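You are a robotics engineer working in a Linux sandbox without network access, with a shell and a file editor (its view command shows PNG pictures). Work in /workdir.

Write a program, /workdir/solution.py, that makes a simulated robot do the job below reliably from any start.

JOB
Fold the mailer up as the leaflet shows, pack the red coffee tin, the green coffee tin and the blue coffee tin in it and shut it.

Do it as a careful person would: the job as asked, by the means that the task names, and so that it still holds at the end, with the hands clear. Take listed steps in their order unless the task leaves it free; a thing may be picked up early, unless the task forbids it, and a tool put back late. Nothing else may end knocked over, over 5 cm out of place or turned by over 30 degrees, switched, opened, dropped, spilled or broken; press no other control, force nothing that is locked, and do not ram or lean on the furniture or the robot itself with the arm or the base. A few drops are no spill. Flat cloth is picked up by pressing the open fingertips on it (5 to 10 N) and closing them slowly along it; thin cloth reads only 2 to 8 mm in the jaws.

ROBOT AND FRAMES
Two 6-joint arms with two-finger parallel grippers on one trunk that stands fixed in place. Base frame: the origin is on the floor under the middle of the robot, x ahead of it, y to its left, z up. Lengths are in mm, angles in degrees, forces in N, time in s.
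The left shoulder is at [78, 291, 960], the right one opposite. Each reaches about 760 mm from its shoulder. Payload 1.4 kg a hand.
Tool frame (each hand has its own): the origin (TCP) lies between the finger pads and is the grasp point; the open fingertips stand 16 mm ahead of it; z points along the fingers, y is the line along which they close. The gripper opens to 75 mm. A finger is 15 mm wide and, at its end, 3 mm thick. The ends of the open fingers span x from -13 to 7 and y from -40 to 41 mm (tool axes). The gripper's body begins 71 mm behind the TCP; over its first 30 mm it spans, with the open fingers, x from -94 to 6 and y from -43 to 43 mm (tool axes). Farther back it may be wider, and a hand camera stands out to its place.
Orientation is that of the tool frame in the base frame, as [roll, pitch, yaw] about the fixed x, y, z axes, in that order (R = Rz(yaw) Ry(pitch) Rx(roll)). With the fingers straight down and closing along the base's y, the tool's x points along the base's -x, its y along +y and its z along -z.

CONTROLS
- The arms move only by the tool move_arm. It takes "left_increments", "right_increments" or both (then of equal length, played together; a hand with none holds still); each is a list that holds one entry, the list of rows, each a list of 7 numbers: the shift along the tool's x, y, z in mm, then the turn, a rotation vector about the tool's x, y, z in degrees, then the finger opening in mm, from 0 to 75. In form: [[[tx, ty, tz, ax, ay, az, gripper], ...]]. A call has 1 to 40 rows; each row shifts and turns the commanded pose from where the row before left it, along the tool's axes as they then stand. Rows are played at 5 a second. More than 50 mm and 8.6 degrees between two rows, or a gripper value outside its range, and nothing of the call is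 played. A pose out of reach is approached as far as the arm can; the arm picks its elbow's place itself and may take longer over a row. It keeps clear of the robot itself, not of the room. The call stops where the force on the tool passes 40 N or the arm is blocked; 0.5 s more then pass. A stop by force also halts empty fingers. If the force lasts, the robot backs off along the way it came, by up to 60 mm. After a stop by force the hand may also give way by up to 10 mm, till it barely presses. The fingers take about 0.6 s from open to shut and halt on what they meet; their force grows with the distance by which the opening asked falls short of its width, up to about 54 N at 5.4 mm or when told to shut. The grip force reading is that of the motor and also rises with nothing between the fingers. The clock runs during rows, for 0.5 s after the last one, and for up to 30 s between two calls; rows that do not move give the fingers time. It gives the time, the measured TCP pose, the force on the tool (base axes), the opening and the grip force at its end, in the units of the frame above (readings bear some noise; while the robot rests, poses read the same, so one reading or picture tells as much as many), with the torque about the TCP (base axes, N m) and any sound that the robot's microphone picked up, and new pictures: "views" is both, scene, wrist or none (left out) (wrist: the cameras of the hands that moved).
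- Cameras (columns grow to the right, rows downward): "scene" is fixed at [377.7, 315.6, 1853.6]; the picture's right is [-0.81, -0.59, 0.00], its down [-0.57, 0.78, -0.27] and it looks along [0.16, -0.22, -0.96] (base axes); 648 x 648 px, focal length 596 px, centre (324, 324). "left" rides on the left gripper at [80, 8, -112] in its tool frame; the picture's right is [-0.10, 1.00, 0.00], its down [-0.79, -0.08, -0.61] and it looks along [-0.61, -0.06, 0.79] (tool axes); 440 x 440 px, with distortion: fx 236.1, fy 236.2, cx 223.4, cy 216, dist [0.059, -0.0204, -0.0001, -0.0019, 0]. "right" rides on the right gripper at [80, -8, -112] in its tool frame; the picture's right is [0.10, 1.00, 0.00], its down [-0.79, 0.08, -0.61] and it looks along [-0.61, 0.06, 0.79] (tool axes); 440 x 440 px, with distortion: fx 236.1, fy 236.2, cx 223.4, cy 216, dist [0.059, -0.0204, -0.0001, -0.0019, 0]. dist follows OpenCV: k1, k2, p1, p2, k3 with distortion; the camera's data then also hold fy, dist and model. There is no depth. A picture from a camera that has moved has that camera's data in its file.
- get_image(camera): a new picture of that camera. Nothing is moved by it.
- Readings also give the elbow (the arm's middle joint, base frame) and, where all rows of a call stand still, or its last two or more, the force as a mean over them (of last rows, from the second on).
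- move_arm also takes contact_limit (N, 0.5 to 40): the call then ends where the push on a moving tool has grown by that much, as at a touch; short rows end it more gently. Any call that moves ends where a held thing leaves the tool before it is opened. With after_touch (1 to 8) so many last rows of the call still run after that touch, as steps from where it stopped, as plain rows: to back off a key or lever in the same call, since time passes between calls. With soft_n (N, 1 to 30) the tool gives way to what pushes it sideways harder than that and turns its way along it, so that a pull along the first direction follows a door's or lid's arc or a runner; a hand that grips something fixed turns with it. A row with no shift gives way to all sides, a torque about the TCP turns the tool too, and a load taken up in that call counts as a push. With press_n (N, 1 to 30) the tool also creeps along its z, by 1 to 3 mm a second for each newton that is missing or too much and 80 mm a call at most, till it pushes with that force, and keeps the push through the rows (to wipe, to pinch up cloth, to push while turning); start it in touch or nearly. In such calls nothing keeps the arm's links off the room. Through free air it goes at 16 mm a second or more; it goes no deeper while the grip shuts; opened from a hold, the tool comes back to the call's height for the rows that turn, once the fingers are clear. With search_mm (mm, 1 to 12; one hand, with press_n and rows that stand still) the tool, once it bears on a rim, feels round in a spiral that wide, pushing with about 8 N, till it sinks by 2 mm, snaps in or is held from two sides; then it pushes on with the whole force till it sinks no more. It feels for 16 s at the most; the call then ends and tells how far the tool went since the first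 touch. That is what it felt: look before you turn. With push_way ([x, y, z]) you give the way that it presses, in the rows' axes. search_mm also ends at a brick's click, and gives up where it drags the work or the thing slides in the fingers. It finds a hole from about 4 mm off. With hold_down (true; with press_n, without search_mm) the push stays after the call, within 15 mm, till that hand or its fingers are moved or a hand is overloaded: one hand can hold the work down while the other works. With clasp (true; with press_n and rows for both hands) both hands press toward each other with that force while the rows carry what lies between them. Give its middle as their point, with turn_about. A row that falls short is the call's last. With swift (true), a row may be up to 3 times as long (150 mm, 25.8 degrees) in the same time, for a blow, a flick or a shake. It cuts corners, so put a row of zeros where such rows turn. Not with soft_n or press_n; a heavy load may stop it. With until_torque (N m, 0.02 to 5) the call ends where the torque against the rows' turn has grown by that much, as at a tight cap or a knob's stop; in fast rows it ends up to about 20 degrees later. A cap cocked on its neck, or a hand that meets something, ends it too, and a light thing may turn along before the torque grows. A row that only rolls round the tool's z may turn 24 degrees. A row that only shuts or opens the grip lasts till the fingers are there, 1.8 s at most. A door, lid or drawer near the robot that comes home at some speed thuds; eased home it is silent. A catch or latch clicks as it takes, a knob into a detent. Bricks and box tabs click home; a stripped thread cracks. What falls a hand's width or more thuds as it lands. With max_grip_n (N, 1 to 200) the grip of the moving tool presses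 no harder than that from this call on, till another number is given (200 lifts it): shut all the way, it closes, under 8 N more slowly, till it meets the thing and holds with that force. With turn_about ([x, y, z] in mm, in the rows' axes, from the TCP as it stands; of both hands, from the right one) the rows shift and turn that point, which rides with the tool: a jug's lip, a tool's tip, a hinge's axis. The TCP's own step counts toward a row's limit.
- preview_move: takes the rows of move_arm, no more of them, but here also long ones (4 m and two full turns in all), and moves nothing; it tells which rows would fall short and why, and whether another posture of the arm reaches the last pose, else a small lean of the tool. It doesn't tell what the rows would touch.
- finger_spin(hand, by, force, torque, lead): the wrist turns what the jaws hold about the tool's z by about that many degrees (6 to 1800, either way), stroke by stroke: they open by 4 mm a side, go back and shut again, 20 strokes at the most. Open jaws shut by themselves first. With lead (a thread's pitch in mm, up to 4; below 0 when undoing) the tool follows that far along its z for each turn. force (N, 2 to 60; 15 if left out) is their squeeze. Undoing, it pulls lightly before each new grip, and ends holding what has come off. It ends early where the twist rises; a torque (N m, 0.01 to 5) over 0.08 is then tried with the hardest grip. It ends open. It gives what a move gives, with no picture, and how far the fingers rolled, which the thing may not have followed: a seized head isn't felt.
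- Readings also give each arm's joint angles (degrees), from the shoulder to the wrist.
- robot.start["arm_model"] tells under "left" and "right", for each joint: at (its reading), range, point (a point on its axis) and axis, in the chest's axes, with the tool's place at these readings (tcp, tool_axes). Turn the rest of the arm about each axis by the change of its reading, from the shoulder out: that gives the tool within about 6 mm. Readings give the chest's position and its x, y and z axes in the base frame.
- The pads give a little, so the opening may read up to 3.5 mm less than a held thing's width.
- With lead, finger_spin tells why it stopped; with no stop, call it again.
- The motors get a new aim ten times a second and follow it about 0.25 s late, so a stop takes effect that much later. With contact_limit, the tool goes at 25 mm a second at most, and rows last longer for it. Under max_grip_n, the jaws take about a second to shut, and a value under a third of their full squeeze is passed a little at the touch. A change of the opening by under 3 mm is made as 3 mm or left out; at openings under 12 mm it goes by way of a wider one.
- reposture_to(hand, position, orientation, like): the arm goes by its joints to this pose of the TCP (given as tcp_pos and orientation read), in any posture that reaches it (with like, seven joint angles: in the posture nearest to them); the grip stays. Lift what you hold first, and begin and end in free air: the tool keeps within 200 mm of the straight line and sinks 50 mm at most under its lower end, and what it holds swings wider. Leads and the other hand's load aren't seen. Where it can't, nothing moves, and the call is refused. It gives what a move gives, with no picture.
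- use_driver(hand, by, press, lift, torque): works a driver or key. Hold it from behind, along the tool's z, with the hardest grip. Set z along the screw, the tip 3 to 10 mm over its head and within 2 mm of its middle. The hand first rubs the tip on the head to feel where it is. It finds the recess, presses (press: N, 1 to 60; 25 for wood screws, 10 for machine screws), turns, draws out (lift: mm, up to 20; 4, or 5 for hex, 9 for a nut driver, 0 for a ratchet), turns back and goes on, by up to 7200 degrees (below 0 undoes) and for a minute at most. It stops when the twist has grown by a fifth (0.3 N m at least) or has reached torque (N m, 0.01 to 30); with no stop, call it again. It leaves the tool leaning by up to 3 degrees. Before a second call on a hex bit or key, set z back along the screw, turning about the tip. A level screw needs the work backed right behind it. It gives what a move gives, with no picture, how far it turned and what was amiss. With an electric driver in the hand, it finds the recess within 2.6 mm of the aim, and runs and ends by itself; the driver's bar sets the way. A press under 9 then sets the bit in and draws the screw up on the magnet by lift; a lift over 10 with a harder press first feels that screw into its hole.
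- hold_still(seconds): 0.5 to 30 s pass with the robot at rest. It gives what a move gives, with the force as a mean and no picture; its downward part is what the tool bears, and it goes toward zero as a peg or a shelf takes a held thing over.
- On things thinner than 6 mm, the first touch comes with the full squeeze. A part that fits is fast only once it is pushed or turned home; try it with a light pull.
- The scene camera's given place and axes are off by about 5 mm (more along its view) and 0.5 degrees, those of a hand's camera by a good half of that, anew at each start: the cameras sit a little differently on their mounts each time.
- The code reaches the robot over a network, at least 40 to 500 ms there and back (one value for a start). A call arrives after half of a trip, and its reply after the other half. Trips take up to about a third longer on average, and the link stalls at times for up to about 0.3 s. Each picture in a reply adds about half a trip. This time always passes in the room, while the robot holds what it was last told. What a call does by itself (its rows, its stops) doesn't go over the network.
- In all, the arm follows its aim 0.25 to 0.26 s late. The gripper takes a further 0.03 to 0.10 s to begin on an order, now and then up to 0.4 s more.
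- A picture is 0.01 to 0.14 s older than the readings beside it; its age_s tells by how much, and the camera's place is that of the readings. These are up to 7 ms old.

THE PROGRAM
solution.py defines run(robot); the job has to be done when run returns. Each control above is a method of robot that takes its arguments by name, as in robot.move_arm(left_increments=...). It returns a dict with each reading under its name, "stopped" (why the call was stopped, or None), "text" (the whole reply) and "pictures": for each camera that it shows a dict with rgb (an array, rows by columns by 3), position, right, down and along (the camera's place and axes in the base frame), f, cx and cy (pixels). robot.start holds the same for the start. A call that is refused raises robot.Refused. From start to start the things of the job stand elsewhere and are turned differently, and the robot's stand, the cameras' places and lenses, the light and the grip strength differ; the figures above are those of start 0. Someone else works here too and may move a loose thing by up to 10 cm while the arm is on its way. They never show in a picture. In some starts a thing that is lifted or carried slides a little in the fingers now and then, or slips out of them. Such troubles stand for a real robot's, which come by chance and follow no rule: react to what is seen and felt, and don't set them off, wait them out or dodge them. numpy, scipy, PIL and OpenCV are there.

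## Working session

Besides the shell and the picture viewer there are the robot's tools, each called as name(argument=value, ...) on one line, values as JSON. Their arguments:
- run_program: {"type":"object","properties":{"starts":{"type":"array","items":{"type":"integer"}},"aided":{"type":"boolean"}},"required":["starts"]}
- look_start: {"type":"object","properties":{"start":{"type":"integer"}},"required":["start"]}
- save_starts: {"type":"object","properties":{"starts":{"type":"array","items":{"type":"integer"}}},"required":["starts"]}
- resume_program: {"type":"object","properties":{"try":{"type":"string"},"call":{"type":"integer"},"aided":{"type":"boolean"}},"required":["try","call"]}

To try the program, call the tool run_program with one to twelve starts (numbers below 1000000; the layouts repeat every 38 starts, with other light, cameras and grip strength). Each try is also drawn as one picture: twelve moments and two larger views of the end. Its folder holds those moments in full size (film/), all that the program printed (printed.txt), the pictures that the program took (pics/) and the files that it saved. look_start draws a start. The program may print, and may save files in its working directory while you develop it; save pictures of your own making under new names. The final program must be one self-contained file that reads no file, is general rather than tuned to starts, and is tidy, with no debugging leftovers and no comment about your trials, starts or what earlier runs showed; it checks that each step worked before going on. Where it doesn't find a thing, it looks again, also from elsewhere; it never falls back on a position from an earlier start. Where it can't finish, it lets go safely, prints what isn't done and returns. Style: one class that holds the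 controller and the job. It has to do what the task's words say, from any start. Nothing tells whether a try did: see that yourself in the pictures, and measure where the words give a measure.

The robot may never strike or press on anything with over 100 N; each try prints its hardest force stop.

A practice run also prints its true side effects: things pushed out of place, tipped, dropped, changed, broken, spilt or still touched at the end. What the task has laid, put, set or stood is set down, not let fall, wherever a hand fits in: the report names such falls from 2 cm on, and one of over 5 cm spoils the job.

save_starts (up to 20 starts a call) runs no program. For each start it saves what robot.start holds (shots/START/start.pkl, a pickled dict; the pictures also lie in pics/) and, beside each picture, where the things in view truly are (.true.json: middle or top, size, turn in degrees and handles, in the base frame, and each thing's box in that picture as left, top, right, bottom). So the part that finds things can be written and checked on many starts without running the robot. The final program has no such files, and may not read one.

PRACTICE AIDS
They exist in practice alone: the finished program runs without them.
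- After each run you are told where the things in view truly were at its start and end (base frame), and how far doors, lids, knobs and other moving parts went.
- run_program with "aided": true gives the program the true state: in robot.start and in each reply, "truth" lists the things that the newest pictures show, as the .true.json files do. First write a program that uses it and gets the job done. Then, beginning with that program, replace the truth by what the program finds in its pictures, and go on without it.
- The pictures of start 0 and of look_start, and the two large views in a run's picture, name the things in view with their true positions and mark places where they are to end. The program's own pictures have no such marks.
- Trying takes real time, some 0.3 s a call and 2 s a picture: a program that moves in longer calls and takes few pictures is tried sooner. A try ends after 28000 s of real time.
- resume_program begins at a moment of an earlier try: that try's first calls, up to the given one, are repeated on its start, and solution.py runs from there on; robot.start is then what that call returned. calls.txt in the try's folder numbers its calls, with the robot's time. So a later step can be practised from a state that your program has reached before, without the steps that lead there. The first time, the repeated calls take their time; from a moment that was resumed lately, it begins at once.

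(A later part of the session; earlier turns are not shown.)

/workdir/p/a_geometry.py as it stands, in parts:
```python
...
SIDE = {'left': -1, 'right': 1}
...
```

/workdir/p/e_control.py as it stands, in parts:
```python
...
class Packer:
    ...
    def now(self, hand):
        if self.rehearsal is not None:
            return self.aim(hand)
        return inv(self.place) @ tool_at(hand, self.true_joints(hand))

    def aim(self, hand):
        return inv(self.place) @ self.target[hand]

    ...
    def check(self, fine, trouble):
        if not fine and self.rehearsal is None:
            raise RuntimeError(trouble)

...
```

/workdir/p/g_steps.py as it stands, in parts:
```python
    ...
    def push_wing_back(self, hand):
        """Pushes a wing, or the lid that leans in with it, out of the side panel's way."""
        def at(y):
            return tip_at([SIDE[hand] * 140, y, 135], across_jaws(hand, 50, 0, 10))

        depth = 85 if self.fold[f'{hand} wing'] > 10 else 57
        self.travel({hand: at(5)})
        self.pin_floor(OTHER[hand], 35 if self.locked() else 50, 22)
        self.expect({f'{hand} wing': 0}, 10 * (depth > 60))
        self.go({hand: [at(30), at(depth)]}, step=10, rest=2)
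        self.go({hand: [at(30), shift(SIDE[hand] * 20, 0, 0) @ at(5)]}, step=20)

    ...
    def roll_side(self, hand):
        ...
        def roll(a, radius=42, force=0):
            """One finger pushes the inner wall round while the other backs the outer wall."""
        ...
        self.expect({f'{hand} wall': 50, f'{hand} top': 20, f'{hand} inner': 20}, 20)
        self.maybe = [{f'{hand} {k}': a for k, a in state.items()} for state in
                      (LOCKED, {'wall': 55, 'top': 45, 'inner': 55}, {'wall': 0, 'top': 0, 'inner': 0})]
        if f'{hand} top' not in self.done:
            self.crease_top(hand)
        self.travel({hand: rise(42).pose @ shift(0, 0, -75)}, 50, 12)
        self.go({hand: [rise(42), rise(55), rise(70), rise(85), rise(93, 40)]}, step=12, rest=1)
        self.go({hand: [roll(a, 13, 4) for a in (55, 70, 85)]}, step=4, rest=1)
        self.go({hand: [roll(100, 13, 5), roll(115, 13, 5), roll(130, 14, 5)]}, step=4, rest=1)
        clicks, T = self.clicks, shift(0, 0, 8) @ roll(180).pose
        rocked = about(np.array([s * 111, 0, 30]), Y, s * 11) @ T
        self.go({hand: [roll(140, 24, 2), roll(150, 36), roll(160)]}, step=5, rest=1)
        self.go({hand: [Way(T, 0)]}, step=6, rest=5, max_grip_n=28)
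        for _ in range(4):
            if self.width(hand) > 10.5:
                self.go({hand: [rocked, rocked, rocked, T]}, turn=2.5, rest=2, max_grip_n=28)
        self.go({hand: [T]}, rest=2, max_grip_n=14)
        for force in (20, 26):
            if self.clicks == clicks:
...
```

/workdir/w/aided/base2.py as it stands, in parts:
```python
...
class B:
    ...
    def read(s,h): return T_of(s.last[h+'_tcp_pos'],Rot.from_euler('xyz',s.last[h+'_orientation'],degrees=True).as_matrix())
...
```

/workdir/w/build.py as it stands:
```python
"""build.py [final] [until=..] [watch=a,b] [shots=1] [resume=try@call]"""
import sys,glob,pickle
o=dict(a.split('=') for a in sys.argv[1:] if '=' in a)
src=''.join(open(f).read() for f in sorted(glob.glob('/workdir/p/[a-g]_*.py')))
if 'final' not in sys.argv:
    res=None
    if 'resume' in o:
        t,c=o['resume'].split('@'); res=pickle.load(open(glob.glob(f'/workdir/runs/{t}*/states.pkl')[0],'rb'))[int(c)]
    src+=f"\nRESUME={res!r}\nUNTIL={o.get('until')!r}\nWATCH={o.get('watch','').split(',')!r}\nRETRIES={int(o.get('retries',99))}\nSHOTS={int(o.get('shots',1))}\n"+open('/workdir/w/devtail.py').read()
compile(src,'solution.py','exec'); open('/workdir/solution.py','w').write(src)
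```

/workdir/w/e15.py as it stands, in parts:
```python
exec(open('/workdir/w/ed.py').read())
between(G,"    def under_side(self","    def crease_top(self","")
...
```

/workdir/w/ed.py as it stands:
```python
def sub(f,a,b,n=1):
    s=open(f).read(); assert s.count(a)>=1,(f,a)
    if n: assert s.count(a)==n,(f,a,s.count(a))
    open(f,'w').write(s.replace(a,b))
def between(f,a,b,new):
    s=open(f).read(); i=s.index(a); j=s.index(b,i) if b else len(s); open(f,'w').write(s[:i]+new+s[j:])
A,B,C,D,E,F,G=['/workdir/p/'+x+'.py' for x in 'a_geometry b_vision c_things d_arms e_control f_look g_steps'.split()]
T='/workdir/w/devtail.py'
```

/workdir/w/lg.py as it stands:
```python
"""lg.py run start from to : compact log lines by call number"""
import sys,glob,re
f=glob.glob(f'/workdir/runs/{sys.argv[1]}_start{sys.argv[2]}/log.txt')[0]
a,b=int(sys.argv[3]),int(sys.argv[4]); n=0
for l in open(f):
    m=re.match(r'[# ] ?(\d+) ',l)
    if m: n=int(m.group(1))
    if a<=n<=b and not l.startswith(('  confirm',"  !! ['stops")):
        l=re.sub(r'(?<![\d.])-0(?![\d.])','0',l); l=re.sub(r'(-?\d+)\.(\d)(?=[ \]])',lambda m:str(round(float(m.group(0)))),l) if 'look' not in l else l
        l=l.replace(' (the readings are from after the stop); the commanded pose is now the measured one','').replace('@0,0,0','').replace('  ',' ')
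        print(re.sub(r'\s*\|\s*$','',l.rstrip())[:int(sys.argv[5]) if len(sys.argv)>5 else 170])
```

resume_program(try="054_start12", call=284, aided=true)

```text
start 12: the program ran to its end; ended at 1188 s after 98 calls; force stops 0; side effects: none; picture: runs/058_start12/film.png
truly, at the start (base frame, mm): mailer middle [311.0, 134.0, 741.0], turned -116.0 degrees; coffee tin middle [443.0, -227.0, 768.0], turned 83.0 degrees; mailer inside top [314.0, 132.0, 743.0], turned -116.0 degrees; coffee tin middle [538.0, -223.0, 768.0], turned 92.0 degrees; coffee tin middle [633.0, -220.0, 768.0], turned 101.0 degrees; mailer back wall middle [399.0, 91.0, 741.0], turned to -0.0 degrees (shut 90.0, open 0.0); mailer right outer wall middle [250.0, 8.0, 741.0], turned to 0.0 degrees (shut 90.0, open 0.0); mailer front wall middle [223.0, 177.0, 741.0], turned to 0.0 degrees (shut 90.0, open 0.0); mailer right back ear middle [339.0, -30.0, 741.0], turned to 0.0 degrees (shut 90.0, open 0.0); mailer right wall top middle [234.0, -23.0, 741.0], turned to 0.0 degrees (shut 90.0, open 0.0); mailer left outer wall middle [372.0, 260.0, 741.0], turned to 0.0 degrees (shut 90.0, open 0.0); mailer lid middle [486.0, 49.0, 741.0], turned to 0.0 degrees (shut 90.0, open 0.0); mailer left back ear middle [457.0, 213.0, 741.0], turned to 0.0 degrees (shut 90.0, open 0.0); mailer right inner wall middle [220.0, -54.0, 741.0], turned to 0.0 degrees (shut 90.0, open 0.0); mailer left front ear middle [283.0, 297.0, 741.0], turned to -0.0 degrees (shut 90.0, open 0.0); mailer right lid wing middle [435.0, -60.0, 741.0], turned to 0.0 degrees (shut 90.0, open 0.0)
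truly, at the end (base frame, mm): mailer middle [372.0, 142.0, 741.0], turned -83.0 degrees; coffee tin middle [443.0, -227.0, 768.0], turned 83.0 degrees; mailer inside top [376.0, 143.0, 743.0], turned -83.0 degrees; coffee tin middle [633.0, -220.0, 768.0], turned 101.0 degrees; mailer left lid wing middle [422.0, 270.0, 871.0], turned to 10.0 degrees (shut 90.0, open 0.0); mailer left wall top middle [359.0, 247.0, 805.0], turned to 80.3 degrees (shut 90.0, open 0.0); mailer left front ear middle [322.0, 242.0, 772.0], turned to 89.6 degrees (shut 90.0, open 0.0); mailer left outer wall middle [359.0, 250.0, 773.0], turned to 89.6 degrees (shut 90.0, open 0.0); mailer left inner wall middle [360.0, 243.0, 775.0], turned to 99.0 degrees (shut 90.0, open 0.0); mailer left back ear middle [396.0, 251.0, 772.0], turned to 89.6 degrees (shut 90.0, open 0.0); mailer tuck flap middle [444.0, 151.0, 962.0], turned to 0.1 degrees (shut 90.0, open 0.0); mailer lid middle [441.0, 151.0, 869.0], turned to -0.9 degrees (shut 90.0, open 0.0); mailer front wall middle [305.0, 135.0, 773.0], turned to 89.1 degrees (shut 90.0, open 0.0)
truly, parts that move: mailer back wall turns from 90 (shut) to 0 (open) degrees: -0 at the start, -0 to 91.9 on the way, 89.1 at the end; mailer right outer wall turns from 90 (shut) to 0 (open) degrees: 0 at the start, 0 to 90.4 on the way, 89.6 at the end; mailer front wall turns from 90 (shut) to 0 (open) degrees: 0 at the start, 0 to 91.6 on the way, 89.1 at the end; mailer right back ear turns from 90 (shut) to 0 (open) degrees: 0 at the start, 0 to 90 on the way, 89.6 at the end; mailer right wall top turns from 90 (shut) to 0 (open) degrees: 0 at the start, -1.8 to 99 on the way, 80.3 at the end; mailer left outer wall turns from 90 (shut)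 to 0 (open) degrees: 0 at the start, 0 to 90.4 on the way, 89.6 at the end; mailer lid turns from 90 (shut) to 0 (open) degrees: 0 at the start, -6.5 to 0 on the way, -0.9 at the end; mailer left back ear turns from 90 (shut) to 0 (open) degrees: 0 at the start, 0 to 90 on the way, 89.6 at the end
```

```bash
cd /workdir; python3 w/lg.py 058 12 312 420 150
```

```text
 312 crease_top:19 r [151 -46 48] e [1 -1 1] F [1 -1 1] w30 | RFE=86
 313 crease_top:20 r [152 -46 47] e [1 -1 0] F [1 -1 0] w3 | RIW=5 ROW=45 RWT=-2
 314 crease_top:22 r [157 -47 41] e [-1 -2 4] F [2 -1 3] w3 | RIW=10 ROW=36 RWT=61
 315 crease_top:24 r [156 -46 42] e [0 -1 1] F [-2 4 -1] w3 | RIW=5 RWT=39
 316 crease_top:25 r [173 -55 134] e [1 0 -1] F [0 -1 0] w45 | RIW=12 RWT=30
 318 roll_side:29 r [106 -22 80] e [1 0 -1] F [0 0 0] w40 | RFE=89 RIW=17 ROW=84 RWT=35
 319 roll_side:30 r [91 -23 75] e [0 -1 1] F [1 -1 3] w37 | RIW=24 ROW=90 RWT=56
 320 roll_side:31 r [89 -23 64] e [0 -1 3] F [2 0 6] w32 | RIW=28 RWT=90
 322 go:34 r [82 -20 31] e [-2 2 4] F [0 0 6] w23 | @0,1,0 RIW=60 RWT=99
 322 roll_side:34 r [82 -20 31] e [-2 2 4] F [0 0 6] w23 | @0,1,0
 323 roll_side:35 r [94 -20 31] e [-11 1 1] F [-1 1 -1] w22 | @0,1,0 RIW=62
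 324 roll_side:38 r [100 -22 32] e [-5 0 2] F [4 -2 3] w14 | @2,-1,0 RIW=99 RWT=72
 325 roll_side:38 r [105 -22 32] e [0 0 2] F [4 -2 4] w9 | @4,1,-1 FW=88 RIW=108
 326 roll_side:39 r [105 -22 32] e [0 0 2] F [1 -1 4] w9 | @4,1,-1
 327 roll_side:42 r [106 -21 29] e [1 0 -1] F [0 0 21] w9 click, click | @4,1,-1 RIW=100 RWT=80
 328 roll_side:43 r [105 -21 30] e [0 0 4] F [2 -1 7] w9 | @4,1,-1
 329 roll_side:49 r [106 -22 28] e [1 0 2] F [1 -1 2] w34 | @4,1,-1
 330 roll_side:51 r [134 -68 121] e [-1 0 -1] F [-4 3 0] w34 | @4,1,-1
# 340 look t=1065 [374 132 -85] moved [4.3 0.9 -0.7] agree 0.85/190 |  cpu 2
== lock the left side
 344 pin:5 r [35 5 15] e [0 0 1] F [2 -3 1] w0
 345 pin:6 r [34 4 3] e [-1 -1 0] F [-1 1 24] w0 | @-2,1,0
 346 push_wing_back:9 l [-145 83 132] e [-5 -2 -3] F [-1 -4 0] w0 | @-1,3,-1 BW=84 L=-6 LWG=-2
 347 push_wing_back:10 l [-160 5 134] e [0 0 -1] F [-1 1 -1] w0 | @-1,3,-1 BW=88 L=-1 LWG=10
 349 crease_top:13 l [-249 -22 6] e [-1 0 2] F [0 -1 1] w0 | @-1,3,-1
 350 crease_top:14 l [-241 -23 3] e [-3 -1 0] F [-5 -2 1] w0 | @-1,3,-1
 351 crease_top:15 l [-211 -23 60] e [3 -1 3] F [-1 0 1] w0 | @-1,3,-1 LIW=31 LOW=15 LWT=9
 352 crease_top:16 l [-113 -21 80] e [-2 1 0] F [-2 2 0] w0 | @-1,3,-1 LBE=89 LFE=89 LIW=21 LOW=88 LWT=4
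 353 crease_top:18 l [-213 -53 112] e [-1 1 0] F [-2 2 0] w75 | @-1,3,-1 LFE=84 LIW=18 LOW=42 LWT=1
 354 crease_top:19 l [-153 -45 48] e [-2 0 1] F [0 0 0] w30 | @-1,3,-1 LBE=85
 355 crease_top:20 l [-153 -45 46] e [-2 0 -1] F [-1 0 1] w3 | @-1,3,-1 LIW=4 LOW=48 LWT=-2
 356 crease_top:22 l [-160 -44 40] e [-1 1 2] F [-1 -1 5] w4 | @-1,3,-1 LIW=2 LOW=39 LWT=69
 357 crease_top:24 l [-159 -43 43] e [-3 2 2] F [-1 0 2] w3 | @-1,3,-1 LOW=41 LWT=40
 358 crease_top:25 l [-173 -54 134] e [-1 1 0] F [0 0 -1] w45 | @-1,3,-1 LIW=9 LWT=35
 360 roll_side:29 l [-105 -21 81] e [-1 1 0] F [0 -1 1] w40 | @-1,3,-1 LBE=89 LFE=89 LIW=13 LOW=86 LWT=39
 361 roll_side:30 l [-91 -23 73] e [0 -1 0] F [-2 0 3] w37 | @-1,3,-1 LIW=22 LOW=90 LWT=59
 362 roll_side:31 l [-93 -22 58] e [-3 0 -2] F [-2 -1 6] w31 | @-1,3,-1 LIW=27 LWT=98
 364 go:34 l [-86 -19 30] e [-2 3 2] F [-3 -2 6] w23 | @-1,3,-1 LIW=60 LWT=99
 364 roll_side:34 l [-86 -19 30] e [-2 3 2] F [-3 -2 6] w23 | @-1,3,-1
 365 roll_side:35 l [-101 -18 30] e [4 3 0] F [-1 2 -3] w21 | @-1,3,-1 LIW=64 LWT=97
 366 roll_side:38 l [-105 -24 30] e [0 -3 0] F [-4 -3 6] w14 | @-2,0,0 LIW=100 LWT=72
 367 roll_side:38 l [-108 -24 30] e [-3 -2 0] F [-3 -2 2] w9 | @-3,1,1 LIW=108
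 368 roll_side:39 l [-109 -24 30] e [-4 -2 0] F [-2 -2 2] w9 | @-3,1,1
 369 roll_side:42 l [-109 -23 28] e [-4 -2 -1] F [0 0 17] w9 click, click | @-3,1,1 LIW=100 LWT=80
 370 roll_side:43 l [-109 -23 28] e [-4 -2 2] F [-1 -2 13] w9 | @-3,1,1
 371 roll_side:49 l [-107 -24 26] e [-2 -2 0] F [0 -2 4] w34 | @-3,1,1
 372 roll_side:51 l [-135 -67 121] e [0 0 -1] F [1 0 -1] w34 | @-3,1,1
# 382 look t=1188 [375 136 -84] moved [-3.8 1.4 0.7] agree 0.85/171 | @1,1,0 cpu 2
# end 382 lock the left side
```

```bash
cd /workdir; cat > w/e16.py <<'EOF'
exec(open('/workdir/w/ed.py').read())
sub(G,"[SIDE[hand] * 140, y, 135]","[SIDE[hand] * 138, y, 135]")
sub(G,"depth = 85 if","depth = 92 if")
sub(G,"""roll(130, 14, 5)]}, step=4, rest=1)
""","""roll(130, 14, 5)]}, step=4, rest=1)
        self.check(self.now(hand)[2, 3] < self.aim(hand)[2, 3] + 15, 'the fingers are caught on the side wall')
""")
EOF
python3 w/e16.py; python3 w/build.py retries=8 watch=crease_top,roll_side,push_wing_back,hold_front,shut_lid,fold_wing,fold_tuck,lift_edge
```

```text
(no output)
```

run_program(starts=[38,40,43,46,47,50,52,54,59,60], aided=true)

```text
start 38: the program ran to its end; ended at 1529 s after 507 calls; force stops 0; side effects: none; picture: runs/059_start38/film.png
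truly, at the start (base frame, mm): mailer middle [409.0, 267.0, 741.0], turned -108.0 degrees; coffee tin middle [682.0, -241.0, 768.0], turned -139.0 degrees; mailer inside top [413.0, 266.0, 743.0], turned -108.0 degrees; coffee tin middle [609.0, -180.0, 768.0], turned -130.0 degrees; coffee tin middle [536.0, -119.0, 768.0], turned -121.0 degrees; mailer right outer wall middle [366.0, 134.0, 741.0], turned to 0.0 degrees (shut 90.0, open 0.0); mailer right front ear middle [275.0, 169.0, 741.0], turned to -0.0 degrees (shut 90.0, open 0.0); mailer right wall top middle [355.0, 101.0, 741.0], turned to 0.0 degrees (shut 90.0, open 0.0); mailer front wall middle [316.0, 297.0, 741.0], turned to 0.0 degrees (shut 90.0, open 0.0); mailer right inner wall middle [344.0, 68.0, 741.0], turned to 0.0 degrees (shut 90.0, open 0.0); mailer right back ear middle [459.0, 109.0, 741.0], turned to 0.0 degrees (shut 90.0, open 0.0); mailer back wall middle [502.0, 237.0, 741.0], turned to -0.0 degrees (shut 90.0, open 0.0); mailer left front ear middle [358.0, 425.0, 741.0], turned to -0.0 degrees (shut 90.0, open 0.0); mailer left outer wall middle [452.0, 400.0, 741.0], turned to 0.0 degrees (shut 90.0, open 0.0); mailer right lid wing middle [558.0, 92.0, 741.0], turned to 0.0 degrees (shut 90.0, open 0.0); mailer lid middle [594.0, 207.0, 741.0], turned to 0.0 degrees (shut 90.0, open 0.0)
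truly, at the end (base frame, mm): mailer middle [378.0, 50.0, 741.0], turned -83.0 degrees; coffee tin middle [358.0, 116.0, 761.0], turned -50.0 degrees; mailer inside top [382.0, 51.0, 743.0], turned -83.0 degrees; coffee tin middle [372.0, -4.0, 761.0], turned -57.0 degrees; coffee tin middle [388.0, 54.0, 761.0], turned -66.0 degrees; mailer left wall top middle [366.0, 155.0, 805.0], turned to 80.2 degrees (shut 90.0, open 0.0); mailer left inner wall middle [366.0, 151.0, 775.0], turned to 99.1 degrees (shut 90.0, open 0.0)
truly, parts that move: mailer right outer wall turns from 90 (shut) to 0 (open) degrees: 0 at the start, -0.1 to 90.4 on the way, 89.6 at the end; mailer right front ear turns from 90 (shut) to 0 (open) degrees: -0 at the start, -78.8 to 163.2 on the way, 89.6 at the end; mailer right wall top turns from 90 (shut) to 0 (open) degrees: 0 at the start, -3.2 to 98.9 on the way, 80.5 at the end; mailer front wall turns from 90 (shut) to 0 (open) degrees: 0 at the start, 0 to 161.5 on the way, 89.2 at the end; mailer right inner wall turns from 90 (shut) to 0 (open) degrees: 0 at the start, -0.1 to 109.9 on the way, 98.7 at the end; mailer right back ear turns from 90 (shut) to 0 (open) degrees: 0 at the start, -66.2 to 168.9 on the way, 89.6 at the end; mailer back wall turns from 90 (shut) to 0 (open) degrees: -0 at the start, -0 to 160.6 on the way, 91.2 at the end; mailer left front ear turns from 90 (shut) to 0 (open) degrees: -0 at the start, -78.8 to 162.8 on the way, 89.6 at the end
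The mailer is folded, packed and shut.

start 40: the program ran to its end; ended at 1495 s after 486 calls; force stops 0; side effects: none; picture: runs/059_start40/film.png
truly, at the start (base frame, mm): mailer middle [349.0, 216.0, 741.0], turned -109.0 degrees; coffee tin middle [559.0, -70.0, 768.0], turned 0.0 degrees; mailer inside top [353.0, 215.0, 743.0], turned -109.0 degrees; coffee tin middle [574.0, -164.0, 768.0], turned 9.0 degrees; coffee tin middle [589.0, -258.0, 768.0], turned 18.0 degrees; mailer front wall middle [257.0, 248.0, 741.0], turned to 0.0 degrees (shut 90.0, open 0.0); mailer back wall middle [442.0, 184.0, 741.0], turned to -0.0 degrees (shut 90.0, open 0.0); mailer right outer wall middle [303.0, 84.0, 741.0], turned to 0.0 degrees (shut 90.0, open 0.0); mailer right front ear middle [213.0, 120.0, 741.0], turned to -0.0 degrees (shut 90.0, open 0.0); mailer right back ear middle [396.0, 57.0, 741.0], turned to 0.0 degrees (shut 90.0, open 0.0); mailer left outer wall middle [395.0, 348.0, 741.0], turned to 0.0 degrees (shut 90.0, open 0.0); mailer right wall top middle [292.0, 51.0, 741.0], turned to 0.0 degrees (shut 90.0, open 0.0); mailer left front ear middle [302.0, 375.0, 741.0], turned to -0.0 degrees (shut 90.0, open 0.0); mailer left back ear middle [485.0, 312.0, 741.0], turned to 0.0 degrees (shut 90.0, open 0.0); mailer right inner wall middle [281.0, 18.0, 741.0], turned to 0.0 degrees (shut 90.0, open 0.0); mailer left wall top middle [406.0, 381.0, 741.0], turned to 0.0 degrees (shut 90.0, open 0.0)
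truly, at the end (base frame, mm): mailer middle [374.0, 21.0, 741.0], turned -92.0 degrees; mailer inside top [378.0, 21.0, 743.0], turned -92.0 degrees; mailer left wall top middle [377.0, 126.0, 805.0], turned to 80.1 degrees (shut 90.0, open 0.0); mailer left front ear middle [340.0, 127.0, 772.0], turned to 89.6 degrees (shut 90.0, open 0.0)
truly, parts that move: mailer front wall turns from 90 (shut) to 0 (open) degrees: 0 at the start, 0 to 161.5 on the way, 89.2 at the end; mailer back wall turns from 90 (shut) to 0 (open) degrees: -0 at the start, -0 to 161 on the way, 91.2 at the end; mailer right outer wall turns from 90 (shut) to 0 (open) degrees: 0 at the start, -0.1 to 90.4 on the way, 89.6 at the end; mailer right front ear turns from 90 (shut) to 0 (open) degrees: -0 at the start, -78.7 to 167 on the way, 89.6 at the end; mailer right back ear turns from 90 (shut) to 0 (open) degrees: 0 at the start, -74.1 to 0 on the way, -74.1 at the end; mailer left outer wall turns from 90 (shut) to 0 (open) degrees: 0 at the start, -0.1 to 90.4 on the way, 89.6 at the end; mailer right wall top turns from 90 (shut) to 0 (open) degrees: 0 at the start, -4.5 to 99.8 on the way, 80.2 at the end; mailer left front ear turns from 90 (shut) to 0 (open) degrees: -0 at the start, -78.7 to 148.1 on the way, 89.6 at the end
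The mailer is folded, packed and shut.

start 43: the program ran to its end; ended at 1462 s after 471 calls; force stops 0; side effects: none; picture: runs/059_start43/film.png
truly, at the start (base frame, mm): mailer middle [427.0, 172.0, 741.0], turned -98.0 degrees; coffee tin middle [607.0, -165.0, 768.0], turned -1.0 degrees; mailer inside top [431.0, 171.0, 743.0], turned -98.0 degrees; coffee tin middle [620.0, -259.0, 768.0], turned 8.0 degrees; coffee tin middle [633.0, -353.0, 768.0], turned 17.0 degrees; mailer right front ear middle [312.0, 52.0, 741.0], turned to -0.0 degrees (shut 90.0, open 0.0); mailer front wall middle [330.0, 185.0, 741.0], turned to 0.0 degrees (shut 90.0, open 0.0); mailer right outer wall middle [408.0, 33.0, 741.0], turned to 0.0 degrees (shut 90.0, open 0.0); mailer right wall top middle [403.0, -1.0, 741.0], turned to 0.0 degrees (shut 90.0, open 0.0); mailer right inner wall middle [398.0, -35.0, 741.0], turned to 0.0 degrees (shut 90.0, open 0.0); mailer right back ear middle [504.0, 25.0, 741.0], turned to 0.0 degrees (shut 90.0, open 0.0); mailer back wall middle [524.0, 158.0, 741.0], turned to -0.0 degrees (shut 90.0, open 0.0); mailer left front ear middle [350.0, 319.0, 741.0], turned to -0.0 degrees (shut 90.0, open 0.0); mailer left outer wall middle [446.0, 311.0, 741.0], turned to 0.0 degrees (shut 90.0, open 0.0); mailer left wall top middle [451.0, 345.0, 741.0], turned to 0.0 degrees (shut 90.0, open 0.0); mailer right lid wing middle [604.0, 25.0, 741.0], turned to 0.0 degrees (shut 90.0, open 0.0)
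truly, at the end (base frame, mm): mailer middle [375.0, 63.0, 741.0], turned -80.0 degrees; mailer inside top [379.0, 64.0, 743.0], turned -80.0 degrees; mailer left wall top middle [357.0, 167.0, 805.0], turned to 80.7 degrees (shut 90.0, open 0.0); mailer left front ear middle [321.0, 160.0, 772.0], turned to 89.6 degrees (shut 90.0, open 0.0); mailer left outer wall middle [357.0, 170.0, 773.0], turned to 89.6 degrees (shut 90.0, open 0.0); mailer left inner wall middle [358.0, 163.0, 775.0], turned to 98.6 degrees (shut 90.0, open 0.0); mailer left lid wing middle [358.0, 158.0, 779.0], turned to 92.3 degrees (shut 90.0, open 0.0); mailer left back ear middle [392.0, 173.0, 771.0], turned to 89.6 degrees (shut 90.0, open 0.0)
truly, parts that move: mailer right front ear turns from 90 (shut) to 0 (open) degrees: -0 at the start, -78.6 to 163.6 on the way, 89.6 at the end; mailer front wall turns from 90 (shut) to 0 (open) degrees: 0 at the start, 0 to 161.4 on the way, 89.2 at the end; mailer right outer wall turns from 90 (shut) to 0 (open) degrees: 0 at the start, -0.1 to 90.1 on the way, 89.6 at the end; mailer right wall top turns from 90 (shut) to 0 (open) degrees: 0 at the start, -2.7 to 98 on the way, 80.6 at the end; mailer right inner wall turns from 90 (shut) to 0 (open) degrees: 0 at the start, 0 to 105.4 on the way, 98.7 at the end; mailer right back ear turns from 90 (shut) to 0 (open) degrees: 0 at the start, -70.6 to 169.8 on the way, 89.6 at the end; mailer back wall turns from 90 (shut) to 0 (open) degrees: -0 at the start, -0 to 160.7 on the way, 91.2 at the end; mailer left front ear turns from 90 (shut) to 0 (open) degrees: -0 at the start, -78.6 to 163.7 on the way, 89.6 at the end
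The mailer is folded, packed and shut.

start 46: the program ran to its end; ended at 1561 s after 493 calls; force stops 0; side effects: none; picture: runs/059_start46/film.png
truly, at the start (base frame, mm): mailer middle [338.0, 153.0, 741.0], turned -106.0 degrees; coffee tin middle [488.0, -324.0, 768.0], turned 168.0 degrees; mailer inside top [342.0, 152.0, 743.0], turned -106.0 degrees; coffee tin middle [493.0, -229.0, 768.0], turned 177.0 degrees; coffee tin middle [497.0, -134.0, 768.0], turned -174.0 degrees; mailer right inner wall middle [280.0, -48.0, 741.0], turned to 0.0 degrees (shut 90.0, open 0.0); sample board middle [493.0, -229.0, 745.0], turned 177.0 degrees; mailer right back ear middle [394.0, -4.0, 741.0], turned to 0.0 degrees (shut 90.0, open 0.0); mailer right wall top middle [290.0, -15.0, 741.0], turned to 0.0 degrees (shut 90.0, open 0.0); mailer right front ear middle [208.0, 50.0, 741.0], turned to -0.0 degrees (shut 90.0, open 0.0); mailer right outer wall middle [299.0, 18.0, 741.0], turned to 0.0 degrees (shut 90.0, open 0.0); mailer right lid wing middle [493.0, -17.0, 741.0], turned to 0.0 degrees (shut 90.0, open 0.0); mailer front wall middle [244.0, 180.0, 741.0], turned to 0.0 degrees (shut 90.0, open 0.0); mailer back wall middle [432.0, 126.0, 741.0], turned to -0.0 degrees (shut 90.0, open 0.0); mailer left front ear middle [282.0, 309.0, 741.0], turned to -0.0 degrees (shut 90.0, open 0.0); mailer left outer wall middle [377.0, 287.0, 741.0], turned to 0.0 degrees (shut 90.0, open 0.0)
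truly, at the end (base frame, mm): mailer middle [376.0, 58.0, 741.0], turned -80.0 degrees; coffee tin middle [350.0, 113.0, 761.0], turned -94.0 degrees; mailer inside top [379.0, 58.0, 743.0], turned -80.0 degrees; coffee tin middle [371.0, -4.0, 761.0], turned -99.0 degrees; coffee tin middle [385.0, 55.0, 761.0], turned -100.0 degrees; mailer left wall top middle [357.0, 161.0, 805.0], turned to 80.4 degrees (shut 90.0, open 0.0); mailer left outer wall middle [356.0, 164.0, 773.0], turned to 89.6 degrees (shut 90.0, open 0.0); mailer left inner wall middle [357.0, 157.0, 775.0], turned to 98.8 degrees (shut 90.0, open 0.0); mailer left back ear middle [392.0, 167.0, 771.0], turned to 89.6 degrees (shut 90.0, open 0.0); sample board middle [493.0, -229.0, 745.0], turned 177.0 degrees
truly, parts that move: mailer right inner wall turns from 90 (shut) to 0 (open) degrees: 0 at the start, 0 to 106.3 on the way, 98.7 at the end; mailer right back ear turns from 90 (shut) to 0 (open) degrees: 0 at the start, -71.2 to 172 on the way, 89.6 at the end; mailer right wall top turns from 90 (shut) to 0 (open) degrees: 0 at the start, -2.2 to 98.8 on the way, 80.6 at the end; mailer right front ear turns from 90 (shut) to 0 (open) degrees: -0 at the start, -78.7 to 164.8 on the way, 89.6 at the end; mailer right outer wall turns from 90 (shut) to 0 (open) degrees: 0 at the start, -0.1 to 90.4 on the way, 89.6 at the end; mailer right lid wing turns from 90 (shut) to 0 (open) degrees: 0 at the start, 0 to 172 on the way, 92.8 at the end; mailer front wall turns from 90 (shut) to 0 (open) degrees: 0 at the start, 0 to 161.5 on the way, 89.2 at the end; mailer back wall turns from 90 (shut) to 0 (open) degrees: -0 at the start, -0.1 to 160.8 on the way, 91.2 at the end
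The mailer is folded, packed and shut.

start 47: the program ran to its end; ended at 794 s after 286 calls; force stops 6, the hardest at 42 N; side effects: none; picture: runs/059_start47/film.png
truly, at the start (base frame, mm): mailer middle [425.0, 66.0, 741.0], turned -107.0 degrees; coffee tin middle [693.0, -273.0, 768.0], turned -113.0 degrees; mailer inside top [429.0, 65.0, 743.0], turned -107.0 degrees; coffee tin middle [601.0, -249.0, 768.0], turned -104.0 degrees; coffee tin middle [509.0, -226.0, 768.0], turned -95.0 degrees; mailer right front ear middle [292.0, -34.0, 741.0], turned to -0.0 degrees (shut 90.0, open 0.0); mailer front wall middle [331.0, 95.0, 741.0], turned to 0.0 degrees (shut 90.0, open 0.0); mailer right inner wall middle [363.0, -134.0, 741.0], turned to 0.0 degrees (shut 90.0, open 0.0); mailer right outer wall middle [383.0, -68.0, 741.0], turned to 0.0 degrees (shut 90.0, open 0.0); mailer right wall top middle [373.0, -101.0, 741.0], turned to 0.0 degrees (shut 90.0, open 0.0); mailer left front ear middle [372.0, 223.0, 741.0], turned to -0.0 degrees (shut 90.0, open 0.0); mailer right back ear middle [477.0, -91.0, 741.0], turned to 0.0 degrees (shut 90.0, open 0.0); mailer left outer wall middle [466.0, 200.0, 741.0], turned to 0.0 degrees (shut 90.0, open 0.0); mailer back wall middle [519.0, 37.0, 741.0], turned to -0.0 degrees (shut 90.0, open 0.0); mailer left wall top middle [476.0, 233.0, 741.0], turned to 0.0 degrees (shut 90.0, open 0.0); sample board middle [601.0, -249.0, 745.0], turned -104.0 degrees
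truly, at the end (base frame, mm): mailer middle [431.0, 121.0, 741.0], turned -78.0 degrees; coffee tin middle [693.0, -273.0, 768.0], turned -113.0 degrees; mailer inside top [435.0, 122.0, 743.0], turned -78.0 degrees; coffee tin middle [601.0, -249.0, 768.0], turned -104.0 degrees; coffee tin middle [509.0, -226.0, 768.0], turned -95.0 degrees; mailer left inner wall middle [387.0, 325.0, 750.0], turned to 15.2 degrees (shut 90.0, open 0.0); mailer left front ear middle [321.0, 229.0, 772.0], turned to -38.9 degrees (shut 90.0, open 0.0); mailer left wall top middle [394.0, 292.0, 742.0], turned to 0.2 degrees (shut 90.0, open 0.0); mailer left lid wing middle [491.0, 258.0, 869.0], turned to 0.5 degrees (shut 90.0, open 0.0); mailer left outer wall middle [402.0, 258.0, 742.0], turned to 0.0 degrees (shut 90.0, open 0.0); mailer left back ear middle [489.0, 267.0, 769.0], turned to -31.9 degrees (shut 90.0, open 0.0)
truly, parts that move: mailer right front ear turns from 90 (shut) to 0 (open) degrees: -0 at the start, -78.7 to 1.2 on the way, -38.9 at the end; mailer front wall turns from 90 (shut) to 0 (open) degrees: 0 at the start, 0 to 161.4 on the way, 89.6 at the end; mailer right inner wall turns from 90 (shut) to 0 (open) degrees: 0 at the start, 0 to 40.2 on the way, 15.9 at the end; mailer right outer wall turns from 90 (shut) to 0 (open) degrees: 0 at the start, -0.1 to 0.1 on the way, 0 at the end; mailer right wall top turns from 90 (shut) to 0 (open) degrees: 0 at the start, -0.3 to 1.8 on the way, 0.4 at the end; mailer left front ear turns from 90 (shut) to 0 (open) degrees: -0 at the start, -78.7 to -0 on the way, -38.9 at the end; mailer right back ear turns from 90 (shut) to 0 (open) degrees: 0 at the start, -64.2 to 0 on the way, -32.9 at the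 end; mailer left outer wall turns from 90 (shut) to 0 (open) degrees: 0 at the start, -0.1 to 0.1 on the way, 0 at the end

start 50: the program ran to its end; ended at 1382 s after 481 calls; force stops 0; side effects: none; picture: runs/059_start50/film.png
truly, at the start (base frame, mm): mailer middle [311.0, 134.0, 741.0], turned -116.0 degrees; coffee tin middle [443.0, -227.0, 768.0], turned 83.0 degrees; mailer inside top [314.0, 132.0, 743.0], turned -116.0 degrees; coffee tin middle [538.0, -223.0, 768.0], turned 92.0 degrees; coffee tin middle [633.0, -220.0, 768.0], turned 101.0 degrees; mailer back wall middle [399.0, 91.0, 741.0], turned to -0.0 degrees (shut 90.0, open 0.0); mailer right outer wall middle [250.0, 8.0, 741.0], turned to 0.0 degrees (shut 90.0, open 0.0); mailer right back ear middle [339.0, -30.0, 741.0], turned to 0.0 degrees (shut 90.0, open 0.0); mailer front wall middle [223.0, 177.0, 741.0], turned to 0.0 degrees (shut 90.0, open 0.0); mailer right wall top middle [234.0, -23.0, 741.0], turned to 0.0 degrees (shut 90.0, open 0.0); mailer right front ear middle [165.0, 55.0, 741.0], turned to -0.0 degrees (shut 90.0, open 0.0); mailer lid middle [486.0, 49.0, 741.0], turned to 0.0 degrees (shut 90.0, open 0.0); mailer left outer wall middle [372.0, 260.0, 741.0], turned to 0.0 degrees (shut 90.0, open 0.0); mailer right inner wall middle [220.0, -54.0, 741.0], turned to 0.0 degrees (shut 90.0, open 0.0); mailer left back ear middle [457.0, 213.0, 741.0], turned to 0.0 degrees (shut 90.0, open 0.0); mailer right lid wing middle [435.0, -60.0, 741.0], turned to 0.0 degrees (shut 90.0, open 0.0)
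truly, at the end (base frame, mm): mailer middle [388.0, 45.0, 741.0], turned -83.0 degrees; coffee tin middle [367.0, 103.0, 761.0], turned 162.0 degrees; mailer inside top [392.0, 46.0, 743.0], turned -83.0 degrees; coffee tin middle [381.0, -6.0, 761.0], turned 179.0 degrees; mailer left wall top middle [375.0, 150.0, 805.0], turned to 80.0 degrees (shut 90.0, open 0.0); mailer left front ear middle [339.0, 145.0, 772.0], turned to 89.6 degrees (shut 90.0, open 0.0); mailer left outer wall middle [375.0, 153.0, 773.0], turned to 89.6 degrees (shut 90.0, open 0.0); mailer left inner wall middle [376.0, 146.0, 775.0], turned to 99.3 degrees (shut 90.0, open 0.0)
truly, parts that move: mailer back wall turns from 90 (shut) to 0 (open) degrees: -0 at the start, -0 to 161.4 on the way, 91.2 at the end; mailer right outer wall turns from 90 (shut) to 0 (open) degrees: 0 at the start, -0.1 to 90.4 on the way, 89.6 at the end; mailer right back ear turns from 90 (shut) to 0 (open) degrees: 0 at the start, -70.3 to 170.8 on the way, 89.6 at the end; mailer front wall turns from 90 (shut) to 0 (open) degrees: 0 at the start, 0 to 161.5 on the way, 89.2 at the end; mailer right wall top turns from 90 (shut) to 0 (open) degrees: 0 at the start, -3.3 to 98 on the way, 80.3 at the end; mailer right front ear turns from 90 (shut) to 0 (open) degrees: -0 at the start, -78.7 to 162.7 on the way, 89.6 at the end; mailer lid turns from 90 (shut) to 0 (open) degrees: 0 at the start, -8.4 to 90.8 on the way, 90.8 at the end; mailer left outer wall turns from 90 (shut) to 0 (open) degrees: 0 at the start, -0.1 to 90.4 on the way, 89.6 at the end
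The mailer is folded, packed and shut.

start 52: the program ran to its end; ended at 1021 s after 374 calls; force stops 0; side effects: none; picture: runs/059_start52/film.png
truly, at the start (base frame, mm): mailer middle [353.0, 66.0, 741.0], turned -102.0 degrees; coffee tin middle [488.0, -280.0, 768.0], turned 64.0 degrees; mailer inside top [357.0, 65.0, 743.0], turned -102.0 degrees; coffee tin middle [579.0, -307.0, 768.0], turned 73.0 degrees; coffee tin middle [670.0, -334.0, 768.0], turned 82.0 degrees; mailer right inner wall middle [310.0, -139.0, 741.0], turned to 0.0 degrees (shut 90.0, open 0.0); mailer front wall middle [258.0, 86.0, 741.0], turned to 0.0 degrees (shut 90.0, open 0.0); mailer right wall top middle [317.0, -106.0, 741.0], turned to 0.0 degrees (shut 90.0, open 0.0); mailer right back ear middle [420.0, -86.0, 741.0], turned to 0.0 degrees (shut 90.0, open 0.0); mailer right front ear middle [231.0, -46.0, 741.0], turned to -0.0 degrees (shut 90.0, open 0.0); mailer right outer wall middle [324.0, -71.0, 741.0], turned to 0.0 degrees (shut 90.0, open 0.0); sample board middle [579.0, -307.0, 745.0], turned 73.0 degrees; mailer left front ear middle [286.0, 217.0, 741.0], turned to -0.0 degrees (shut 90.0, open 0.0); mailer right lid wing middle [520.0, -93.0, 741.0], turned to 0.0 degrees (shut 90.0, open 0.0); mailer left outer wall middle [382.0, 202.0, 741.0], turned to 0.0 degrees (shut 90.0, open 0.0); mailer back wall middle [449.0, 45.0, 741.0], turned to -0.0 degrees (shut 90.0, open 0.0)
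truly, at the end (base frame, mm): mailer middle [383.0, 100.0, 741.0], turned -83.0 degrees; coffee tin middle [361.0, 151.0, 761.0], turned 153.0 degrees; mailer inside top [387.0, 100.0, 743.0], turned -83.0 degrees; coffee tin middle [540.0, -317.0, 777.0], turned 91.0 degrees; coffee tin middle [670.0, -334.0, 768.0], turned 82.0 degrees; mailer left lid wing middle [437.0, 228.0, 871.0], turned to -3.3 degrees (shut 90.0, open 0.0); mailer left wall top middle [369.0, 204.0, 805.0], turned to 79.7 degrees (shut 90.0, open 0.0); mailer left outer wall middle [369.0, 207.0, 773.0], turned to 89.6 degrees (shut 90.0, open 0.0); mailer left inner wall middle [370.0, 200.0, 775.0], turned to 99.6 degrees (shut 90.0, open 0.0); mailer tuck flap middle [453.0, 109.0, 962.0], turned to 0.1 degrees (shut 90.0, open 0.0)
truly, parts that move: mailer right inner wall turns from 90 (shut) to 0 (open) degrees: 0 at the start, 0 to 109.7 on the way, 98.7 at the end; mailer front wall turns from 90 (shut) to 0 (open) degrees: 0 at the start, 0 to 161.3 on the way, 89 at the end; mailer right wall top turns from 90 (shut) to 0 (open) degrees: 0 at the start, -0.9 to 97.9 on the way, 80.6 at the end; mailer right back ear turns from 90 (shut) to 0 (open) degrees: 0 at the start, -57.6 to 168.8 on the way, 89.6 at the end; mailer right front ear turns from 90 (shut) to 0 (open) degrees: -0 at the start, -78.2 to 162.6 on the way, 89.6 at the end; mailer right outer wall turns from 90 (shut) to 0 (open) degrees: 0 at the start, -0.1 to 90.4 on the way, 89.6 at the end; mailer left front ear turns from 90 (shut) to 0 (open) degrees: -0 at the start, -78.2 to 162.6 on the way, 83.8 at the end; mailer right lid wing turns from 90 (shut) to 0 (open) degrees: 0 at the start, -1 to 0 on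 the way, -1 at the end
Stopped: the green tin was not found. Not done: pack the green tin, pack the blue tin, fol

start 54: the program ran to its end; ended at 1335 s after 489 calls; force stops 0; side effects: none; picture: runs/059_start54/film.png
truly, at the start (base frame, mm): mailer middle [373.0, 143.0, 741.0], turned -110.0 degrees; coffee tin middle [454.0, -338.0, 768.0], turned 160.0 degrees; mailer inside top [376.0, 142.0, 743.0], turned -110.0 degrees; coffee tin middle [472.0, -244.0, 768.0], turned 169.0 degrees; coffee tin middle [490.0, -151.0, 768.0], turned 178.0 degrees; mailer front wall middle [281.0, 177.0, 741.0], turned to 0.0 degrees (shut 90.0, open 0.0); mailer right outer wall middle [324.0, 12.0, 741.0], turned to 0.0 degrees (shut 90.0, open 0.0); mailer right front ear middle [235.0, 50.0, 741.0], turned to -0.0 degrees (shut 90.0, open 0.0); mailer right wall top middle [312.0, -21.0, 741.0], turned to 0.0 degrees (shut 90.0, open 0.0); mailer back wall middle [465.0, 109.0, 741.0], turned to -0.0 degrees (shut 90.0, open 0.0); mailer right back ear middle [417.0, -17.0, 741.0], turned to 0.0 degrees (shut 90.0, open 0.0); mailer right inner wall middle [300.0, -53.0, 741.0], turned to 0.0 degrees (shut 90.0, open 0.0); mailer left front ear middle [328.0, 303.0, 741.0], turned to -0.0 degrees (shut 90.0, open 0.0); mailer left outer wall middle [421.0, 274.0, 741.0], turned to 0.0 degrees (shut 90.0, open 0.0); mailer left wall top middle [433.0, 307.0, 741.0], turned to 0.0 degrees (shut 90.0, open 0.0); mailer left back ear middle [510.0, 236.0, 741.0], turned to 0.0 degrees (shut 90.0, open 0.0)
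truly, at the end (base frame, mm): mailer middle [381.0, 55.0, 741.0], turned -86.0 degrees; coffee tin middle [364.0, 112.0, 761.0], turned -108.0 degrees; mailer inside top [385.0, 56.0, 743.0], turned -86.0 degrees; coffee tin middle [371.0, 0.0, 761.0], turned -111.0 degrees; coffee tin middle [389.0, 54.0, 761.0], turned -94.0 degrees; mailer left wall top middle [373.0, 160.0, 805.0], turned to 80.2 degrees (shut 90.0, open 0.0); mailer left outer wall middle [373.0, 164.0, 773.0], turned to 89.6 degrees (shut 90.0, open 0.0); mailer left inner wall middle [373.0, 157.0, 775.0], turned to 99.1 degrees (shut 90.0, open 0.0); mailer left lid wing middle [373.0, 152.0, 779.0], turned to 90.0 degrees (shut 90.0, open 0.0); mailer left back ear middle [409.0, 163.0, 771.0], turned to 89.6 degrees (shut 90.0, open 0.0)
truly, parts that move: mailer front wall turns from 90 (shut) to 0 (open) degrees: 0 at the start, 0 to 161.7 on the way, 89.2 at the end; mailer right outer wall turns from 90 (shut) to 0 (open) degrees: 0 at the start, -0.1 to 90.6 on the way, 89.6 at the end; mailer right front ear turns from 90 (shut) to 0 (open) degrees: -0 at the start, -78.9 to 160 on the way, 89.6 at the end; mailer right wall top turns from 90 (shut) to 0 (open) degrees: 0 at the start, -2.2 to 99 on the way, 80.7 at the end; mailer back wall turns from 90 (shut) to 0 (open) degrees: -0 at the start, -0 to 156.4 on the way, 91.2 at the end; mailer right back ear turns from 90 (shut) to 0 (open) degrees: 0 at the start, -53 to 171.4 on the way, 89.6 at the end; mailer right inner wall turns from 90 (shut) to 0 (open) degrees: 0 at the start, 0 to 109.4 on the way, 98.6 at the end; mailer left front ear turns from 90 (shut) to 0 (open) degrees: -0 at the start, -78.9 to 165.3 on the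 way, 89.6 at the end
The mailer is folded, packed and shut.

start 59: the program ran to its end; ended at 784 s after 259 calls; force stops 0; side effects: none; picture: runs/059_start59/film.png
truly, at the start (base frame, mm): mailer middle [375.0, 208.0, 741.0], turned -80.0 degrees; coffee tin middle [471.0, -110.0, 768.0], turned -83.0 degrees; mailer inside top [379.0, 209.0, 743.0], turned -80.0 degrees; coffee tin middle [380.0, -137.0, 768.0], turned -74.0 degrees; coffee tin middle [289.0, -163.0, 768.0], turned -65.0 degrees; sample board middle [380.0, -137.0, 745.0], turned -74.0 degrees; mailer front wall middle [279.0, 192.0, 741.0], turned to 0.0 degrees (shut 90.0, open 0.0); mailer right outer wall middle [399.0, 70.0, 741.0], turned to 0.0 degrees (shut 90.0, open 0.0); mailer right front ear middle [303.0, 59.0, 741.0], turned to -0.0 degrees (shut 90.0, open 0.0); mailer back wall middle [472.0, 225.0, 741.0], turned to -0.0 degrees (shut 90.0, open 0.0); mailer right inner wall middle [411.0, 2.0, 741.0], turned to 0.0 degrees (shut 90.0, open 0.0); mailer left outer wall middle [352.0, 346.0, 741.0], turned to 0.0 degrees (shut 90.0, open 0.0); mailer left front ear middle [257.0, 325.0, 741.0], turned to -0.0 degrees (shut 90.0, open 0.0); mailer right wall top middle [405.0, 36.0, 741.0], turned to 0.0 degrees (shut 90.0, open 0.0); mailer right back ear middle [493.0, 92.0, 741.0], turned to 0.0 degrees (shut 90.0, open 0.0); mailer left wall top middle [346.0, 381.0, 741.0], turned to 0.0 degrees (shut 90.0, open 0.0)
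truly, at the end (base frame, mm): mailer middle [362.0, 234.0, 741.0], turned -75.0 degrees; coffee tin middle [471.0, -110.0, 768.0], turned -83.0 degrees; mailer inside top [366.0, 235.0, 743.0], turned -75.0 degrees; coffee tin middle [380.0, -137.0, 768.0], turned -74.0 degrees; coffee tin middle [289.0, -163.0, 768.0], turned -65.0 degrees; mailer left inner wall middle [309.0, 434.0, 751.0], turned to 16.1 degrees (shut 90.0, open 0.0); mailer left front ear middle [238.0, 340.0, 756.0], turned to 0.0 degrees (shut 90.0, open 0.0); mailer left wall top middle [317.0, 403.0, 742.0], turned to -0.1 degrees (shut 90.0, open 0.0); mailer left lid wing middle [407.0, 368.0, 871.0], turned to 24.0 degrees (shut 90.0, open 0.0); mailer left outer wall middle [326.0, 369.0, 742.0], turned to 0.7 degrees (shut 90.0, open 0.0); mailer left back ear middle [413.0, 382.0, 769.0], turned to -32.7 degrees (shut 90.0, open 0.0)
truly, parts that move: mailer front wall turns from 90 (shut) to 0 (open) degrees: 0 at the start, 0 to 62.4 on the way, 28.3 at the end; mailer right outer wall turns from 90 (shut) to 0 (open) degrees: 0 at the start, -0.1 to 0.7 on the way, 0.6 at the end; mailer right front ear turns from 90 (shut) to 0 (open) degrees: -0 at the start, -0 to 1.3 on the way, 1.2 at the end; mailer back wall turns from 90 (shut) to 0 (open) degrees: -0 at the start, -0 to 161.1 on the way, 81.5 at the end; mailer right inner wall turns from 90 (shut) to 0 (open) degrees: 0 at the start, 0 to 38.2 on the way, 15.2 at the end; mailer left outer wall turns from 90 (shut) to 0 (open) degrees: 0 at the start, -0.1 to 1.1 on the way, 0.7 at the end; mailer left front ear turns from 90 (shut) to 0 (open) degrees: -0 at the start, -0 to -0 on the way, 0 at the end; mailer right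 wall top turns from 90 (shut) to 0 (open) degrees: 0 at the start, -0.2 to 2.8 on the way, 0.4 at the end

start 60: the program ran to its end; ended at 1324 s after 504 calls; force stops 0; side effects: none; picture: runs/059_start60/film.png
truly, at the start (base frame, mm): mailer middle [342.0, 74.0, 741.0], turned -71.0 degrees; coffee tin middle [267.0, -285.0, 768.0], turned 83.0 degrees; mailer inside top [345.0, 75.0, 743.0], turned -71.0 degrees; coffee tin middle [362.0, -282.0, 768.0], turned 92.0 degrees; coffee tin middle [457.0, -278.0, 768.0], turned 101.0 degrees; mailer front wall middle [249.0, 42.0, 741.0], turned to 0.0 degrees (shut 90.0, open 0.0); mailer right front ear middle [294.0, -85.0, 741.0], turned to -0.0 degrees (shut 90.0, open 0.0); mailer left front ear middle [206.0, 170.0, 741.0], turned to -0.0 degrees (shut 90.0, open 0.0); mailer right outer wall middle [387.0, -58.0, 741.0], turned to 0.0 degrees (shut 90.0, open 0.0); mailer left outer wall middle [296.0, 206.0, 741.0], turned to 0.0 degrees (shut 90.0, open 0.0); mailer back wall middle [434.0, 106.0, 741.0], turned to -0.0 degrees (shut 90.0, open 0.0); mailer right wall top middle [398.0, -91.0, 741.0], turned to 0.0 degrees (shut 90.0, open 0.0); sample board middle [362.0, -282.0, 745.0], turned 92.0 degrees; mailer left wall top middle [285.0, 239.0, 741.0], turned to 0.0 degrees (shut 90.0, open 0.0); mailer right back ear middle [477.0, -22.0, 741.0], turned to 0.0 degrees (shut 90.0, open 0.0); mailer right inner wall middle [410.0, -124.0, 741.0], turned to 0.0 degrees (shut 90.0, open 0.0)
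truly, at the end (base frame, mm): mailer middle [395.0, 45.0, 741.0], turned -90.0 degrees; coffee tin middle [377.0, 103.0, 761.0], turned 126.0 degrees; mailer inside top [399.0, 45.0, 743.0], turned -90.0 degrees; coffee tin middle [383.0, -14.0, 761.0], turned 164.0 degrees; coffee tin middle [403.0, 50.0, 761.0], turned -171.0 degrees; sample board middle [362.0, -282.0, 745.0], turned 92.0 degrees; mailer left wall top middle [395.0, 150.0, 805.0], turned to 80.3 degrees (shut 90.0, open 0.0); mailer left front ear middle [358.0, 150.0, 772.0], turned to 89.6 degrees (shut 90.0, open 0.0); mailer left outer wall middle [395.0, 153.0, 773.0], turned to 89.6 degrees (shut 90.0, open 0.0); mailer left lid wing middle [394.0, 141.0, 779.0], turned to 90.4 degrees (shut 90.0, open 0.0)
truly, parts that move: mailer front wall turns from 90 (shut) to 0 (open) degrees: 0 at the start, 0 to 161 on the way, 89.2 at the end; mailer right front ear turns from 90 (shut) to 0 (open) degrees: -0 at the start, -77 to 162.8 on the way, 89.6 at the end; mailer left front ear turns from 90 (shut) to 0 (open) degrees: -0 at the start, -77 to 163.3 on the way, 89.6 at the end; mailer right outer wall turns from 90 (shut) to 0 (open) degrees: 0 at the start, -0.1 to 90.4 on the way, 89.7 at the end; mailer left outer wall turns from 90 (shut) to 0 (open) degrees: 0 at the start, -0.1 to 90.4 on the way, 89.6 at the end; mailer back wall turns from 90 (shut) to 0 (open) degrees: -0 at the start, -0 to 158.8 on the way, 91.2 at the end; mailer right wall top turns from 90 (shut) to 0 (open) degrees: 0 at the start, -3.2 to 95.2 on the way, 79.5 at the end; mailer left wall top turns from 90 (shut) to 0 (open) degrees: 0 at the start, -2.7 to 99.3 on the way, 80.3 at the end
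The mailer is folded, packed and shut.
```

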